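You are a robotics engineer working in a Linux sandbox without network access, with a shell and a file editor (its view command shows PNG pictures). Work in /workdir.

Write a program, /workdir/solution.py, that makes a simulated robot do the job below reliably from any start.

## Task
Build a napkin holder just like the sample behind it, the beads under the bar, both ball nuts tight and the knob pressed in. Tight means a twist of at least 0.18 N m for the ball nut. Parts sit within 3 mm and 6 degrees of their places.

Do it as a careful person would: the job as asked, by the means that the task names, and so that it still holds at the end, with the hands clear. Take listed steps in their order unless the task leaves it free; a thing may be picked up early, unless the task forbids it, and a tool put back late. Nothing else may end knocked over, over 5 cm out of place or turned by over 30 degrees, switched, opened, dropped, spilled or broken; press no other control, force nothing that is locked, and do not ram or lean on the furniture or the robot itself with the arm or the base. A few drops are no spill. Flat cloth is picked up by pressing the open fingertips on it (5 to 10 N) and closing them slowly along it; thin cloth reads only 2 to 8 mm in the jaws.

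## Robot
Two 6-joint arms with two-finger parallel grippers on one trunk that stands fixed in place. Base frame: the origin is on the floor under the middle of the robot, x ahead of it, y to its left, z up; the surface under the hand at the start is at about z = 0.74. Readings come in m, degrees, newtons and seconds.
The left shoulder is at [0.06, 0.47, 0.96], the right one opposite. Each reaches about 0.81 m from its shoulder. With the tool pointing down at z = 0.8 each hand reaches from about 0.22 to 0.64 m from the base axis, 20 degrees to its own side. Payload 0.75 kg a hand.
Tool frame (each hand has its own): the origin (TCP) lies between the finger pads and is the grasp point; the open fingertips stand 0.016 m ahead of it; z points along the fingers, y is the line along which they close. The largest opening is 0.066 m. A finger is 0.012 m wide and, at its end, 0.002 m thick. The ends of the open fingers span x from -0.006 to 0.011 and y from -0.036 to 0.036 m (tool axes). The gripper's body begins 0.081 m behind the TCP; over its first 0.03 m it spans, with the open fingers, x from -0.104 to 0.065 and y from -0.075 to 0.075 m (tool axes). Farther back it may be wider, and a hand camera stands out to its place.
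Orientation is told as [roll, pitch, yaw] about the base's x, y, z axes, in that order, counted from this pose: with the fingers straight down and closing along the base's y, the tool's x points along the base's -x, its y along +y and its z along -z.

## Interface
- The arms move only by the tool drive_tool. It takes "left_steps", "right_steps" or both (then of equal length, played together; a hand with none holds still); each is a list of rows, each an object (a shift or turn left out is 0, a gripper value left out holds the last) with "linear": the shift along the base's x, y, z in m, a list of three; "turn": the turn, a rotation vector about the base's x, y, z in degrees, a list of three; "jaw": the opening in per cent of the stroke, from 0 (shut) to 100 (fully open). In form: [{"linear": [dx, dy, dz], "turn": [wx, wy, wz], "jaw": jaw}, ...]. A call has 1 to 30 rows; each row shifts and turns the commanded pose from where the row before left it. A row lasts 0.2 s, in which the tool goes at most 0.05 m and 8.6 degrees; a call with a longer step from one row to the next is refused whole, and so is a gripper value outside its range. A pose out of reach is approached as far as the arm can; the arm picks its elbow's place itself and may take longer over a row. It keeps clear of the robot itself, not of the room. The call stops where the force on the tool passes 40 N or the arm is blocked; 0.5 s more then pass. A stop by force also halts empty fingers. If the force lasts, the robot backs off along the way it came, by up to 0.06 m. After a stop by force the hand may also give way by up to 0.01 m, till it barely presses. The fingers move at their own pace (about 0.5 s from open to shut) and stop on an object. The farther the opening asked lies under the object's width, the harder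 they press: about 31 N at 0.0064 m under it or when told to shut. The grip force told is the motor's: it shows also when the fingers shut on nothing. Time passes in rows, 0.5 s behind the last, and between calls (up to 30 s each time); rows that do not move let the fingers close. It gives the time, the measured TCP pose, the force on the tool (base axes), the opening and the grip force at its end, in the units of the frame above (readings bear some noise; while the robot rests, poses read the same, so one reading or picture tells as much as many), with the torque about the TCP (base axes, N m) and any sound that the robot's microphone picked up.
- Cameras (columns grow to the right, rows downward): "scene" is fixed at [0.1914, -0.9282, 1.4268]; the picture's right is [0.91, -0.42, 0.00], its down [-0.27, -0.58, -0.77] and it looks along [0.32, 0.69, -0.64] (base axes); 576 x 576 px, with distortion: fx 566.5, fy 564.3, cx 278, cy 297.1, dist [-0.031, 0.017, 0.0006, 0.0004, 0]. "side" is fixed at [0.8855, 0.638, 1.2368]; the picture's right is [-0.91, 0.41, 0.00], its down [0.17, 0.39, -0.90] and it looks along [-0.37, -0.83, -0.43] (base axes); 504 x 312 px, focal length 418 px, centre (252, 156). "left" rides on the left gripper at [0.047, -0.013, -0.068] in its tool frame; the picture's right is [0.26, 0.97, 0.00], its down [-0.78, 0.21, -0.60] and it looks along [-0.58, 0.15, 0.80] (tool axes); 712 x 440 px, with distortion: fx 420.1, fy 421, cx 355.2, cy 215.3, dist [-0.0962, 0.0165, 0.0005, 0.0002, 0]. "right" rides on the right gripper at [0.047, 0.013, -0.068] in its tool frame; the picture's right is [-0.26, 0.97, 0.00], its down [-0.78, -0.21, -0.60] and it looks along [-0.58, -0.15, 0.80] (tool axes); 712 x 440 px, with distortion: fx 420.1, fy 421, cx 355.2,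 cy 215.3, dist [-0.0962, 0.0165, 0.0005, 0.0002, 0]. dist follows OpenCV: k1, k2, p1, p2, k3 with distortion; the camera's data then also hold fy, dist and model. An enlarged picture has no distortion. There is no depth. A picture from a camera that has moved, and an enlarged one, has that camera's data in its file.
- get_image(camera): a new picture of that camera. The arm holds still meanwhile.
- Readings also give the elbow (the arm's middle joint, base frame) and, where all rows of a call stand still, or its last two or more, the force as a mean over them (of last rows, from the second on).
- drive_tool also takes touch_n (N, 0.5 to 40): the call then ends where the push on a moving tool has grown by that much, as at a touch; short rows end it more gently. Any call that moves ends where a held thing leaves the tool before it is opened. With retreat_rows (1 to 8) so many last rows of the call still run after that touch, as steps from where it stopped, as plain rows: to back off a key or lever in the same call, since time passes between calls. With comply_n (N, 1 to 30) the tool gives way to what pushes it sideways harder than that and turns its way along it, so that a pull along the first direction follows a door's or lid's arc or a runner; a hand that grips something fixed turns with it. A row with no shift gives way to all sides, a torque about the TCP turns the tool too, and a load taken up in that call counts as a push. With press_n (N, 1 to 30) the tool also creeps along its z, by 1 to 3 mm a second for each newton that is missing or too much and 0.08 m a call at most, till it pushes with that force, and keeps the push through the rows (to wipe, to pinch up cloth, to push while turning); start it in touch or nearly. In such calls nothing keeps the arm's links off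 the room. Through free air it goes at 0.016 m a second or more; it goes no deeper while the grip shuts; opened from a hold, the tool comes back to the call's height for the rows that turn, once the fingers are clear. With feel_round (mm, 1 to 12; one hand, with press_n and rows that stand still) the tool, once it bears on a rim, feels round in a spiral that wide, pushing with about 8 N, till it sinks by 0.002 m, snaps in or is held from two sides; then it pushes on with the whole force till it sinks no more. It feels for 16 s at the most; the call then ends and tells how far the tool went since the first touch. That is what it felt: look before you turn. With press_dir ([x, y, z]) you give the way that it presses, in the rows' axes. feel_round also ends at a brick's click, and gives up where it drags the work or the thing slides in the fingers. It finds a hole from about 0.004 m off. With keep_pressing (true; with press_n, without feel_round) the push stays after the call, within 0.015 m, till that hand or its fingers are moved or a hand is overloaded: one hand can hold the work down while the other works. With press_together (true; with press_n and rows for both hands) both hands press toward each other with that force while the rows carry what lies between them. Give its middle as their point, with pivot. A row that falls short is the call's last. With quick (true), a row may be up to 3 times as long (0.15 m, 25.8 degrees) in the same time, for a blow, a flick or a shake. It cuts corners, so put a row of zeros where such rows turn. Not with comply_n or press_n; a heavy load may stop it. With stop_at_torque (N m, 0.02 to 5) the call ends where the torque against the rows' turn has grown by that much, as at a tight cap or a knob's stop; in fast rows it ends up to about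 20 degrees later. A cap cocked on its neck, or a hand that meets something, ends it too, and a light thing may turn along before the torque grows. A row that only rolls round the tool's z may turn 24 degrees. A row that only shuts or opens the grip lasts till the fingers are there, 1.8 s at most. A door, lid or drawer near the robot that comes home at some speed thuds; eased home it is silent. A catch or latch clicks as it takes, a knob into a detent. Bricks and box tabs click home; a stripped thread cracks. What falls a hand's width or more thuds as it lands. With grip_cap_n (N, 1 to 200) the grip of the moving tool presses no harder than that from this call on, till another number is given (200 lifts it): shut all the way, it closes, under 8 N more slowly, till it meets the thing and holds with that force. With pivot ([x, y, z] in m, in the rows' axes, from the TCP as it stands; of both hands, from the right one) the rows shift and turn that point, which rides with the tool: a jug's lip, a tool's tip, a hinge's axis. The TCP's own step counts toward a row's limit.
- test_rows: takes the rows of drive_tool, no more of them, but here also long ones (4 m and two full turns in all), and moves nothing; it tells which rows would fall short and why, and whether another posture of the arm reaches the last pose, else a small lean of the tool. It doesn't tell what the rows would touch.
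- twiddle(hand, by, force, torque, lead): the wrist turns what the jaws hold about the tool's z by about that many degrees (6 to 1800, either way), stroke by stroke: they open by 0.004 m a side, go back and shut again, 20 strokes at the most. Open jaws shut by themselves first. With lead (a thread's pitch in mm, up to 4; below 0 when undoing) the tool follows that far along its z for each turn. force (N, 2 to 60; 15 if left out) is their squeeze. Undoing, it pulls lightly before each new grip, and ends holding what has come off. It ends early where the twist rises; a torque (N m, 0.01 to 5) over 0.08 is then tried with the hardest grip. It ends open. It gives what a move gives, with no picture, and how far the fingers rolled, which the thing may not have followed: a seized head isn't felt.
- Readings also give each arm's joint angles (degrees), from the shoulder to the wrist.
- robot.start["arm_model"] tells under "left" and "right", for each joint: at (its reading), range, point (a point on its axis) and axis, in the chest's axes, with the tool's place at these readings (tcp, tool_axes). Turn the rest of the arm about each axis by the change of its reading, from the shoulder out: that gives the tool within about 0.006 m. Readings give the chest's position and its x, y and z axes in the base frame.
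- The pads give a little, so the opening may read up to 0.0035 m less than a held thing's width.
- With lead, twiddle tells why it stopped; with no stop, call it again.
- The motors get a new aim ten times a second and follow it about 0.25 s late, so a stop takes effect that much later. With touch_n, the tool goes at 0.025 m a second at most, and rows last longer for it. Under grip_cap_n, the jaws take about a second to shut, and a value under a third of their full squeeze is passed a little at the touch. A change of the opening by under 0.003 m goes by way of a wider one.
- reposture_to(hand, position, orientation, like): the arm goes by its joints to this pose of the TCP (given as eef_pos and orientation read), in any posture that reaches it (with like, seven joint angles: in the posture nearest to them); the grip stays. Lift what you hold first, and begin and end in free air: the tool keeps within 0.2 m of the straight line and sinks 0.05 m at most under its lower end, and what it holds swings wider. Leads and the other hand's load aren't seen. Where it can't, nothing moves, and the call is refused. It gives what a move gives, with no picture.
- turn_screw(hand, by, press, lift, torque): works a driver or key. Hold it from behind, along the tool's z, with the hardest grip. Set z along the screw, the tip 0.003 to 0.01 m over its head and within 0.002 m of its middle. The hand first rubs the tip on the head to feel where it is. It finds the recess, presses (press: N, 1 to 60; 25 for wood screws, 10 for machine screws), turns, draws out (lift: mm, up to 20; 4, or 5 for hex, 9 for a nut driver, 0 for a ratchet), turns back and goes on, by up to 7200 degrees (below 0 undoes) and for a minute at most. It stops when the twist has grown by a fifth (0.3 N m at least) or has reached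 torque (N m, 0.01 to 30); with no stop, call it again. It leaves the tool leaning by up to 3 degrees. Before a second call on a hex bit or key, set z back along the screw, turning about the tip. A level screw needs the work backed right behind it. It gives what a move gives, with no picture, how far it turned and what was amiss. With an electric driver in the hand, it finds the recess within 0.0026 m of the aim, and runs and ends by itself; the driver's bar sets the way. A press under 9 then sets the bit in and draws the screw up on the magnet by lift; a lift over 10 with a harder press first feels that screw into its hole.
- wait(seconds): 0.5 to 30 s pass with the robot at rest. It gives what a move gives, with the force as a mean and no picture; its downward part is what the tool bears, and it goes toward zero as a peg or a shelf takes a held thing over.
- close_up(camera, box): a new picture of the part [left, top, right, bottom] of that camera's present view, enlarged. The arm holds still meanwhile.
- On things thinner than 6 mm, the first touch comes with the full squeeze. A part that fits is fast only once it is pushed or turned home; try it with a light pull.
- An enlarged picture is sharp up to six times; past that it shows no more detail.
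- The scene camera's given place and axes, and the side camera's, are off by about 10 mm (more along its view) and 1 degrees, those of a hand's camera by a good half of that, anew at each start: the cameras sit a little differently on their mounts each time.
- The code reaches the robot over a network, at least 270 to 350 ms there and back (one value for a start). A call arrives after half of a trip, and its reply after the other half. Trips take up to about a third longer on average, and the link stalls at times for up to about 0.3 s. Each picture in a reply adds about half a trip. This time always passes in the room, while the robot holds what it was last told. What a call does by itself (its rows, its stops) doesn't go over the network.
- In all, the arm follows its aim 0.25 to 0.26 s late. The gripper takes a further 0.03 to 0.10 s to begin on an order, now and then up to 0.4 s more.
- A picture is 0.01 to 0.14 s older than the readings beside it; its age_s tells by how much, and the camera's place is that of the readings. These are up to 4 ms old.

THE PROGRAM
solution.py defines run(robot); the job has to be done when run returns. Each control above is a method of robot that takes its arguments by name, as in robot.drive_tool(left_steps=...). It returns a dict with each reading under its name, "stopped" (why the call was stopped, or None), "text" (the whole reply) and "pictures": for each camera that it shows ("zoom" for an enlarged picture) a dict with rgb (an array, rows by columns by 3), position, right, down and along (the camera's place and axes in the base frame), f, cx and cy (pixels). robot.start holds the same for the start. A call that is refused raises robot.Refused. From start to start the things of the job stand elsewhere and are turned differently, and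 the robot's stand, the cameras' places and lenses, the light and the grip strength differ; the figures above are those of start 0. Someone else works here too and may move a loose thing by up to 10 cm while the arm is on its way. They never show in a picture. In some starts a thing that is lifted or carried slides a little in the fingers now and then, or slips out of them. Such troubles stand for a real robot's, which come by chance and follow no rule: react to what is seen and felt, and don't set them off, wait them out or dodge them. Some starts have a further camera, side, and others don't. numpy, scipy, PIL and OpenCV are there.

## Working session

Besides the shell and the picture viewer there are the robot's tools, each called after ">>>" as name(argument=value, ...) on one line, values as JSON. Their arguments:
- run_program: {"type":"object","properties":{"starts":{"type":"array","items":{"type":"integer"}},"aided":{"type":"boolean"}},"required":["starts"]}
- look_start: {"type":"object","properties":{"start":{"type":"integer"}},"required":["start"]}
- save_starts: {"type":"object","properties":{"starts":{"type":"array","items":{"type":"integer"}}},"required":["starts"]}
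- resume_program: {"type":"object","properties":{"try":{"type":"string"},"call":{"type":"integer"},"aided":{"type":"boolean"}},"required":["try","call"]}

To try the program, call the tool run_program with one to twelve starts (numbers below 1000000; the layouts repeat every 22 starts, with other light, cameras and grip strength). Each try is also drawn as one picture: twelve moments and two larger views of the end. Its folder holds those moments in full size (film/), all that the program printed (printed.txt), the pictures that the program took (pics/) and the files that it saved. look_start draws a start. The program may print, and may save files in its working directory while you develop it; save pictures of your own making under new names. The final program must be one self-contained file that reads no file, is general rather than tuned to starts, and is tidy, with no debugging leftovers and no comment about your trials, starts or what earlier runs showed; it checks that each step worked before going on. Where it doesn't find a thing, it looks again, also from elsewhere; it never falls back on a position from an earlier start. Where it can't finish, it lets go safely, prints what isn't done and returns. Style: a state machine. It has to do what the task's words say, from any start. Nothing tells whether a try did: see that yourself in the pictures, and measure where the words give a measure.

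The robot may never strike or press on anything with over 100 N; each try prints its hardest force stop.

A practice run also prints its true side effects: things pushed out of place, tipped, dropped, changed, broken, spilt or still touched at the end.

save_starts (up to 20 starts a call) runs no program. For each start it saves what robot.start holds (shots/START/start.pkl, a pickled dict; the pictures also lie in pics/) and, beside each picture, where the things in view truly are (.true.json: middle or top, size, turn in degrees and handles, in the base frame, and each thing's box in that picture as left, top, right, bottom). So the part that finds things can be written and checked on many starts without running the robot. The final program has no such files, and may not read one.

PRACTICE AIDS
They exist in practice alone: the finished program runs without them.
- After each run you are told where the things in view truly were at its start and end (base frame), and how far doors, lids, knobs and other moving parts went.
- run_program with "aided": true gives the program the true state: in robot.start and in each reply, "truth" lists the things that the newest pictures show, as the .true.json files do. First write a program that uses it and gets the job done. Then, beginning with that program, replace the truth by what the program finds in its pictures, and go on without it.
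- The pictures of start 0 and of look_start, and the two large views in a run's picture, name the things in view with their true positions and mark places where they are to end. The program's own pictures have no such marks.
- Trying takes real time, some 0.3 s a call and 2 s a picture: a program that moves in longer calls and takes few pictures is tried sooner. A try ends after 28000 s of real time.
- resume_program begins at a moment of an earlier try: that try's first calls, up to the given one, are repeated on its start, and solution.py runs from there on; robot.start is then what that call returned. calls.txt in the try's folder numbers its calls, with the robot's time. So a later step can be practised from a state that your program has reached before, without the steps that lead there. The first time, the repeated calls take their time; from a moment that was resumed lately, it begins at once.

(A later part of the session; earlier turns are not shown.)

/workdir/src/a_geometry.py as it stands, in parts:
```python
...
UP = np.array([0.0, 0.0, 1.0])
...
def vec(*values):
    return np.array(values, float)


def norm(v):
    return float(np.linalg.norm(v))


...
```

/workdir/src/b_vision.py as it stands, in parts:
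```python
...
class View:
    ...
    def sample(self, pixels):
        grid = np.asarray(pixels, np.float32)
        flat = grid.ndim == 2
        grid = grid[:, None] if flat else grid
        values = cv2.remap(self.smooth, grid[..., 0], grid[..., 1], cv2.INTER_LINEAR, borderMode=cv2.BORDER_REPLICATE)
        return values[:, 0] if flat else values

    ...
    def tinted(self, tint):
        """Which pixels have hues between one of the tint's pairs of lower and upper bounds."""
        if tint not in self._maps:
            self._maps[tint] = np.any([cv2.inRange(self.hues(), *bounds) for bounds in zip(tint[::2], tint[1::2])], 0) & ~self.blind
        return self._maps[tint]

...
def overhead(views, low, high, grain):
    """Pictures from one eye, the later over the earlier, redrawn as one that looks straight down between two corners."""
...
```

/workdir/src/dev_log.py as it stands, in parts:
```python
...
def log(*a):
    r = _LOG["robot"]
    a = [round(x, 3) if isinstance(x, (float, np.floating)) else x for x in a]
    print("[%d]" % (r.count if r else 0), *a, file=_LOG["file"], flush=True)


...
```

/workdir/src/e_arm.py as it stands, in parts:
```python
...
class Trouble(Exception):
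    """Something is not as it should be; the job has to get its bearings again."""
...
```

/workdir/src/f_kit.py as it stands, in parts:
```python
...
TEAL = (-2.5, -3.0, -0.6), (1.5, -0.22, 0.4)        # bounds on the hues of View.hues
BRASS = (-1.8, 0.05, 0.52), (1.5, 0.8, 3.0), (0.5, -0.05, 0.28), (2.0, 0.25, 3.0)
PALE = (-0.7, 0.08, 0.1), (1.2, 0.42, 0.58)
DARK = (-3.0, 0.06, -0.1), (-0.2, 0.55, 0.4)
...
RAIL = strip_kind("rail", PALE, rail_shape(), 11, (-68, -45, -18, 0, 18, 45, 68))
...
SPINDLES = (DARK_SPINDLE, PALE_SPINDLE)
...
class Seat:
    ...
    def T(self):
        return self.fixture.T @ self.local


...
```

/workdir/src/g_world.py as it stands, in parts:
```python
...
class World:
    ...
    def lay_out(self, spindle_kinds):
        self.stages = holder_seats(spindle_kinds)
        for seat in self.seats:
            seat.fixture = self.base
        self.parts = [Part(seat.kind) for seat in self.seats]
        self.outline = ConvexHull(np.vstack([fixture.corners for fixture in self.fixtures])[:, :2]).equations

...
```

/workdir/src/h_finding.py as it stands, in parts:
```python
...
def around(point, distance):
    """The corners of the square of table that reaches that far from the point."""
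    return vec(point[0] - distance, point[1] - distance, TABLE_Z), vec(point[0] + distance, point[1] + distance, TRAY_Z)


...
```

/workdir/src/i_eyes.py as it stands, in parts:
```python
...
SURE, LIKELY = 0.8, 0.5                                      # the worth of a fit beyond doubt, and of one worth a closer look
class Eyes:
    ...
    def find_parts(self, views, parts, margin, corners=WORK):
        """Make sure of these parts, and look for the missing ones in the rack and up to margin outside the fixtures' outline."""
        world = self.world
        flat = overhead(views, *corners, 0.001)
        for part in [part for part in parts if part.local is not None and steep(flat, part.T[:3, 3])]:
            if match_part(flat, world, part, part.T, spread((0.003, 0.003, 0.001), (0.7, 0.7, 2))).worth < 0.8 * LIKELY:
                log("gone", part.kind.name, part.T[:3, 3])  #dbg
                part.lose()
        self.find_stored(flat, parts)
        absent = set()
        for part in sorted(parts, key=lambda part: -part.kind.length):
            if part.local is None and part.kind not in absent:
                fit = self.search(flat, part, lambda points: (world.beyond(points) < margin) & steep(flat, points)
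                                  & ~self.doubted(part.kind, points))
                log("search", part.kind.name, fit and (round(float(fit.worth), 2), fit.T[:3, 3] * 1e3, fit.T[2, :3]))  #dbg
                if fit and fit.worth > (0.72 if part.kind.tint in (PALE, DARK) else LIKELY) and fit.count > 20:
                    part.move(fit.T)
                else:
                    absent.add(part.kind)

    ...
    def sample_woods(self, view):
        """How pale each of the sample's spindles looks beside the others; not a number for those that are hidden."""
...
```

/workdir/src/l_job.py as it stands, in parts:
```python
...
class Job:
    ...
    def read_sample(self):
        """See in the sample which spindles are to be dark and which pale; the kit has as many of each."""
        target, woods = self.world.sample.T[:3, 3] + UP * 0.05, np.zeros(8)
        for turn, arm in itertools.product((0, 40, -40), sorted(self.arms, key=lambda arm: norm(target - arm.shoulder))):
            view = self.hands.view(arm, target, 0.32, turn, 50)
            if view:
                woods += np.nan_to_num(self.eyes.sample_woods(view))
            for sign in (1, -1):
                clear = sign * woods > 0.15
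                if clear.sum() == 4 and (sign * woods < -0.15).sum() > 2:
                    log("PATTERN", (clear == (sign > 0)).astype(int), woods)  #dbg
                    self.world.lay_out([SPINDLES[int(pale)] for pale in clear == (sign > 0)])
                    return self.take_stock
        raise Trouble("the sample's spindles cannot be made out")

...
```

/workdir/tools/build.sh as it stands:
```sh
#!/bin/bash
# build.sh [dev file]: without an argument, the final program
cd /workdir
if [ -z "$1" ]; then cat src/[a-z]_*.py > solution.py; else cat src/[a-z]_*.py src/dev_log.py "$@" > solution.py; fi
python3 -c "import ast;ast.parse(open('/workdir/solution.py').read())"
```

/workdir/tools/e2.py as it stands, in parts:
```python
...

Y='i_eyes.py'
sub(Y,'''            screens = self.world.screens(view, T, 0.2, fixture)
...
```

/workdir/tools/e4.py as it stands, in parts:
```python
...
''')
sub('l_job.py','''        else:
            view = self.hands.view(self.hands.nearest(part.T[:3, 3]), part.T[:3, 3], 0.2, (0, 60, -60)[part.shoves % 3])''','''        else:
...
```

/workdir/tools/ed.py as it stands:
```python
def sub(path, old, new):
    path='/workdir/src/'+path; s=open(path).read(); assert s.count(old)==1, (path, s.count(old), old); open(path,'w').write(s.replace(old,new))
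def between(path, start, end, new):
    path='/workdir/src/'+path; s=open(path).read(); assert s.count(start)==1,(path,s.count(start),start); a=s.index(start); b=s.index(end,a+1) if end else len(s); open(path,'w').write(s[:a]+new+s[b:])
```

```bash
cd /workdir/tools; cat >> t_sm.py <<'EOF'
if mode=='v':
    ims=[]
    for vs,c in ((scene,around(vec(.36,-.3),.18)),([hand[4]],around(w.rack.T[:3,3],.18)),([hand[1]],around(w.base.T[:3,3]-vec(.06,.04,0),.18))):
        f=overhead(vs,*c,0.001); im=f.rgb[:,:,::-1].copy(); m=im.copy()//2
        m[f.tinted(PALE)]=(0,255,255); m[f.tinted(TEAL)]=(255,255,0); m[f.tinted(BRASS)]=(0,0,255); m[f.blind]=0
        ims+=[cv2.resize(np.vstack([im,m]),None,fx=1.4,fy=1.4)]
    cv2.imwrite('/workdir/view/out.png',np.hstack(ims))
EOF
sed -i "s/^    else:$/    elif mode=='p':/" t_sm.py; python3 t_sm.py v 023_start0
```

```text
023_start0 [ 0.83 -0.22  0.78]Traceback (most recent call last):
  File "/workdir/tools/t_sm.py", line 39, in <module>
    cv2.imwrite('/workdir/view/out.png',np.hstack(ims))
                                        ~~~~~~~~~^^^^^
    return _nx.concatenate(arrs, 1, dtype=dtype, casting=casting)
           ~~~~~~~~~~~~~~~^^^^^^^^^^^^^^^^^^^^^^^^^^^^^^^^^^^^^^^
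ValueError: all the input array dimensions except for the concatenation axis must match exactly, but along dimension 0, the array at index 0 has size 1030 and the array at index 2 has size 1008
```

View /workdir/view/out.png

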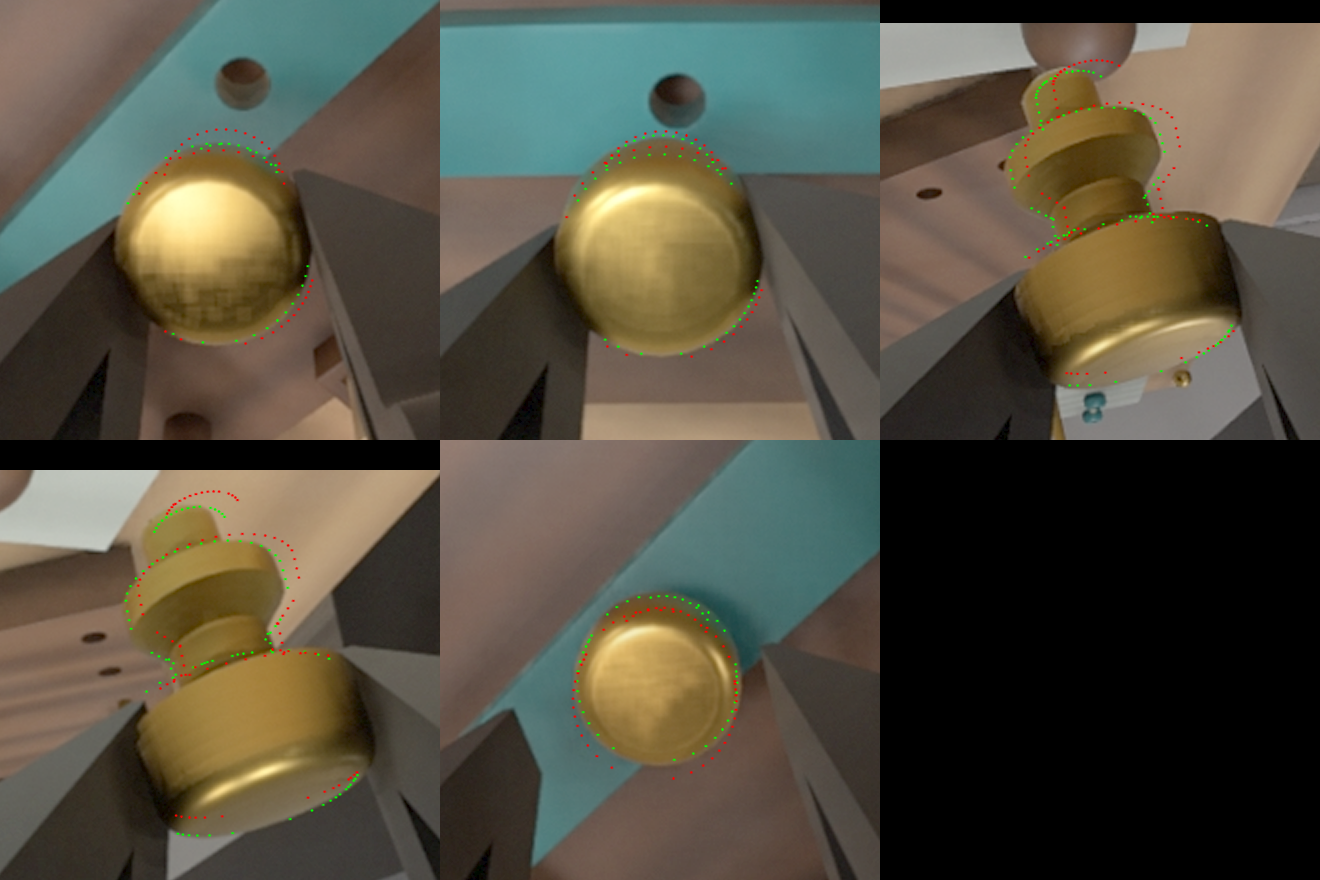

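```bash
cd /workdir/tools; sed -i "s/None,fx=1.4,fy=1.4)/(480,960))/" t_sm.py; rm ../view/out.png; python3 t_sm.py v 023_start0
```

```text
023_start0 [ 0.83 -0.22  0.78]
```

View /workdir/view/out.png

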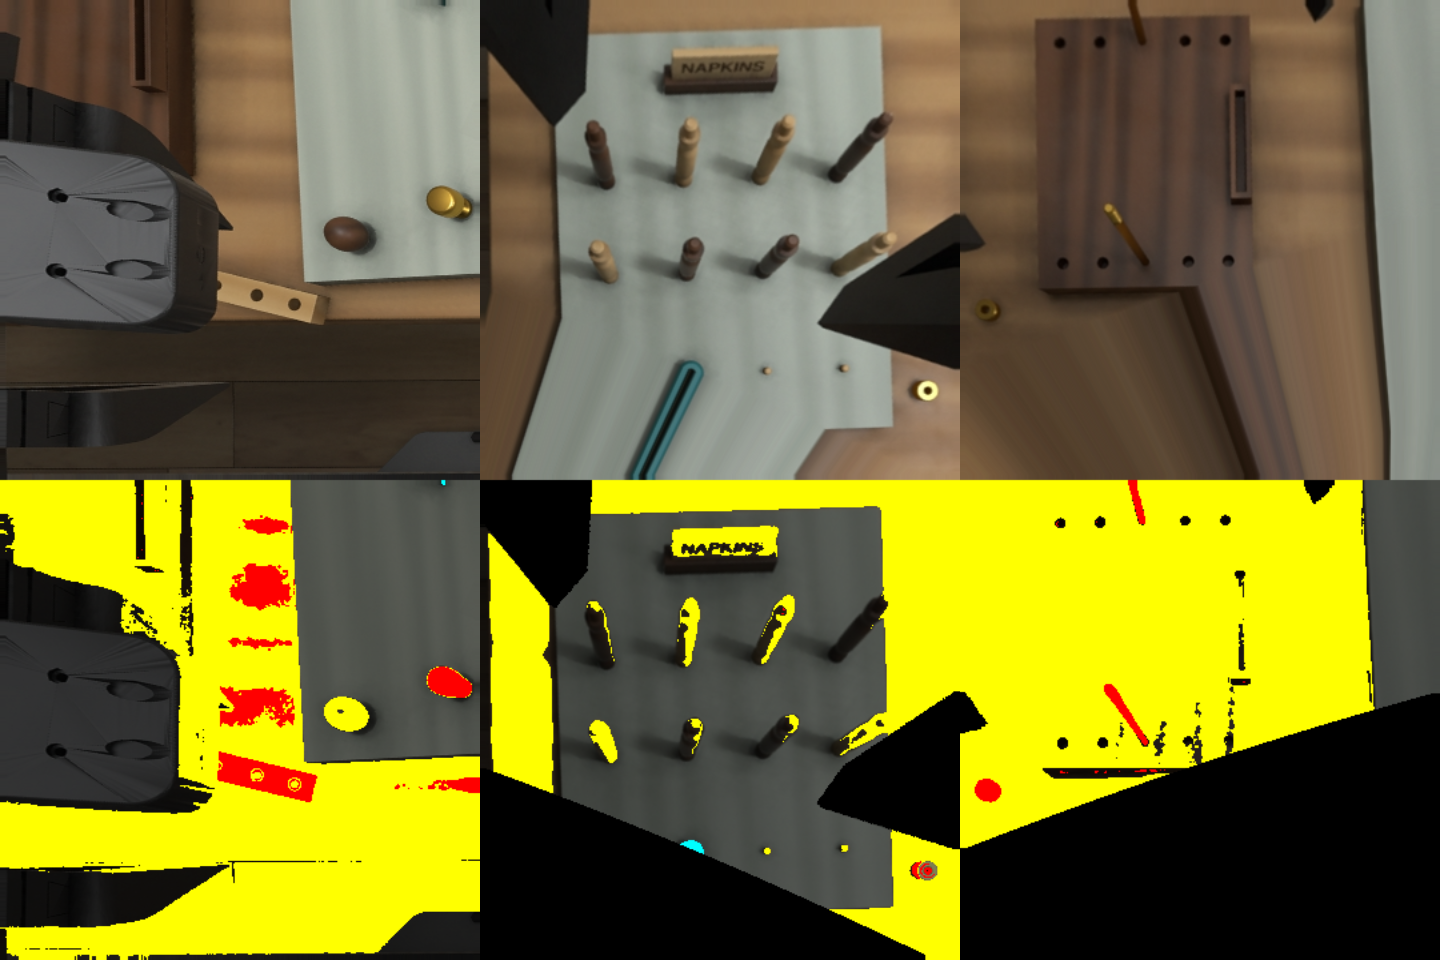

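```bash
cd /workdir/tools; grep -h "search \(rail\|bar\|name\|.* spindle\|ball\)" ../runs/0{18,19,20,21,22}*/out.txt | sed 's/.*search \([a-z ]*\) .np.float64(\([0-9.]*\)).*/\1 \2/' | sort | uniq -c | awk '{printf "%s; ", $0}' | tr -s ' ' | cut -c1-900; python3 - <<'EOF'
from ed import *
sub('i_eyes.py','''fit.worth > (0.72 if part.kind.tint in (PALE, DARK) else LIKELY) and fit.count > 20:''',
'''fit.worth > (SURE if part.kind is RAIL else 0.72 if part.kind.tint in (PALE, DARK) else LIKELY):''')
between('l_job.py','        target, woods = self.world.sample','        raise Trouble("the sample','''        target, seen = self.world.sample.T[:3, 3] + UP * 0.05, []
        for turn, arm in itertools.product((0, 40, -40), sorted(self.arms, key=lambda arm: norm(target - arm.shoulder))):
            view = self.hands.view(arm, target, 0.32, turn, 50)
            seen += [self.eyes.sample_woods(view)] if view else []
            if seen and np.isfinite(seen).any(0).all():
                woods = np.nanmean(seen, 0)
                dark, pale = np.sort(woods)[3:5]
                log("PATTERN", (woods > dark).astype(int), woods)  #dbg
                if pale > dark + 0.35:
                    self.world.lay_out([SPINDLES[int(wood > dark)] for wood in woods])
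                    return self.take_stock
''')
EOF
sed -n 25,60p t_mock.py
```

```text
 1 [1002] search ball nut None; 1 ball nut 0.05; 1 ball nut 0.06; 2 ball nut 0.09; 1 ball nut 0.13; 1 ball nut 0.14; 1 ball nut 0.17; 1 ball nut 0.19; 2 ball nut 0.22; 1 ball nut 0.23; 1 ball nut 0.25; 1 ball nut 0.27; 1 ball nut 0.28; 1 ball nut 0.29; 1 ball nut 0.3; 2 ball nut 0.31; 2 ball nut 0.33; 1 ball nut 0.34; 2 ball nut 0.35; 2 ball nut 0.36; 2 ball nut 0.37; 3 ball nut 0.38; 5 ball nut 0.39; 2 ball nut 0.42; 2 ball nut 0.43; 1 ball nut 0.44; 2 ball nut 0.45; 2 ball nut 0.46; 3 ball nut 0.48; 3 ball nut 0.49; 2 ball nut 0.5; 3 ball nut 0.51; 3 ball nut 0.52; 1 ball nut 0.53; 2 ball nut 0.55; 2 ball nut 0.56; 2 ball nut 0.57; 1 ball nut 0.58; 1 ball nut 0.75; 1 ball nut 0.76; 1 ball nut 0.78; 1 ball nut 0.79; 1 ball nut 0.82; 1 ball nut 0.85; 1 ball nut 0.89; 2 ball nut 0.91; 1 ball nut 0.95; 32 ball nut 1.0; 1 bar 0.94; 2 bar 0.96; 4 bar 0.97; 1 bar 0.98; 8 bar 0.99; 1 dark spin
                s.w[h]=w
        s.cmd[h]=T; q=s.q[h]
        s.t+=len(rows)*.2+.9; s.count+=1; _LOG['t']=s.t
        Tq=K.forward(q); a=np.zeros(7); a[[0,1,3,4,5,6]]=q/DEG*K.signs
        s.last.update({h+'_joint angles':a,h+'_eef_pos':Tq[:3,3],h+'_orientation':Rotation.from_matrix(Tq[:3,:3]@TOOL_DOWN).as_euler('xyz',degrees=True),h+'_gripper_width':s.w[h],'stopped':None,'time':s.t})
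        return {k:v for k,v in s.last.items() if k.startswith(('left','right','stopped','time'))}|{'text':'snap'}
    def object(s,arm):
        import inspect
        names=[f.function for f in inspect.stack(0)]
        return .005 if 'pull' in names else 0 if 'poke' in names or 'drag' in names else .023 if 'stroke' in names or 'wrench' in names else (arm.held.grasp.width if arm.held else s.job.move.grasp.width)-.0015
def mock(s,verbose=False):
    rb=Mock(Replay(f'014_start{s}').start); job=Job(rb); rb.job=job; W=job.world; B=job.belief; E=job.eyes
    rb.cmd0={a.hand:a.kinematics.forward(a.aim) for a in job.arms}
    B.mean,B.covariance,B.slots,parts=pickle.load(open(f'/workdir/exp/world{s}.pkl','rb'))
    W.lay_out([DARK_SPINDLE,PALE_SPINDLE,PALE_SPINDLE,DARK_SPINDLE]*2)
    for p,(T,i) in zip(W.parts,parts): p.move(T,None if i is None else W.stores[i])
    def look(arm): rb.t+=.8; return types.SimpleNamespace(marks=W.fixtures,missed=[])
    def refind(v,p,r):
        if p.seat: p.move(pose(p.seat.T[:3,3],p.T[:3,:3]),p.seat)
        return True
    E.look=look; E.refind=refind; E.check_hold=lambda v,a:True; E.find_parts=lambda *a:None; E.scene_views=lambda *a:None
    def inspect_(v,seat,least=0): seat.part.move(pose(seat.T[:3,3],seat.part.T[:3,:3]),seat); return True
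    E.inspect=inspect_; E.confirm=lambda *a:True; E.align=lambda *a:None
    job.hands.twist=lambda *a:True; job.hands.push=lambda arm,seat:setattr(seat,'fast',True)
    def follow(arm,seat): seat.part.move(pose(seat.T[:3,3]),seat); return True
    E.follow_nut=follow
    _LOG['file']=f=io.StringIO(); _LOG['robot']=rb
    globals()['note_state']=lambda job,state:log('STATE',state.__name__)
    import lib; lib.note_state=globals()['note_state']
    t=time.time()
    try: job.run(job.calibrate)
    finally:
        txt=f.getvalue(); open(f'/tmp/mock{s}.txt','w').write(txt)
    print(s,'time %.0f calls %d cpu %.0f'%(rb.t,rb.count,time.time()-t),'moves',txt.count('MOVE'),'pulls',txt.count('PULLS'),list(dict.fromkeys(l.split('] ',1)[1][:60] for l in txt.split('\n') if 'NO ROUTE' in l or 'TROUBLE' in l or 'LOOSEN' in l or 'DRAG' in l)),file=sys.stderr)
    return job
if __name__=='__main__':
```

```bash
cd /workdir/tools; python3 t_mock.py 21 2>&1 >/dev/null | tail -3; python3 t_sm.py p 023_start7 | tail -3; cd ..; tools/build.sh exp/empty.py
```

```text
21 time 791 calls 327 cpu 11 moves 20 pulls 0 []
[0] search collar (0.9, array([308.06,  88.43, 760.02]), array([-0.,  0.,  1.]))
[0] search collar (0.88, array([270.55, 215.31, 744.  ]), array([-0.,  0.,  1.]))
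scene 7.413735908 []
```

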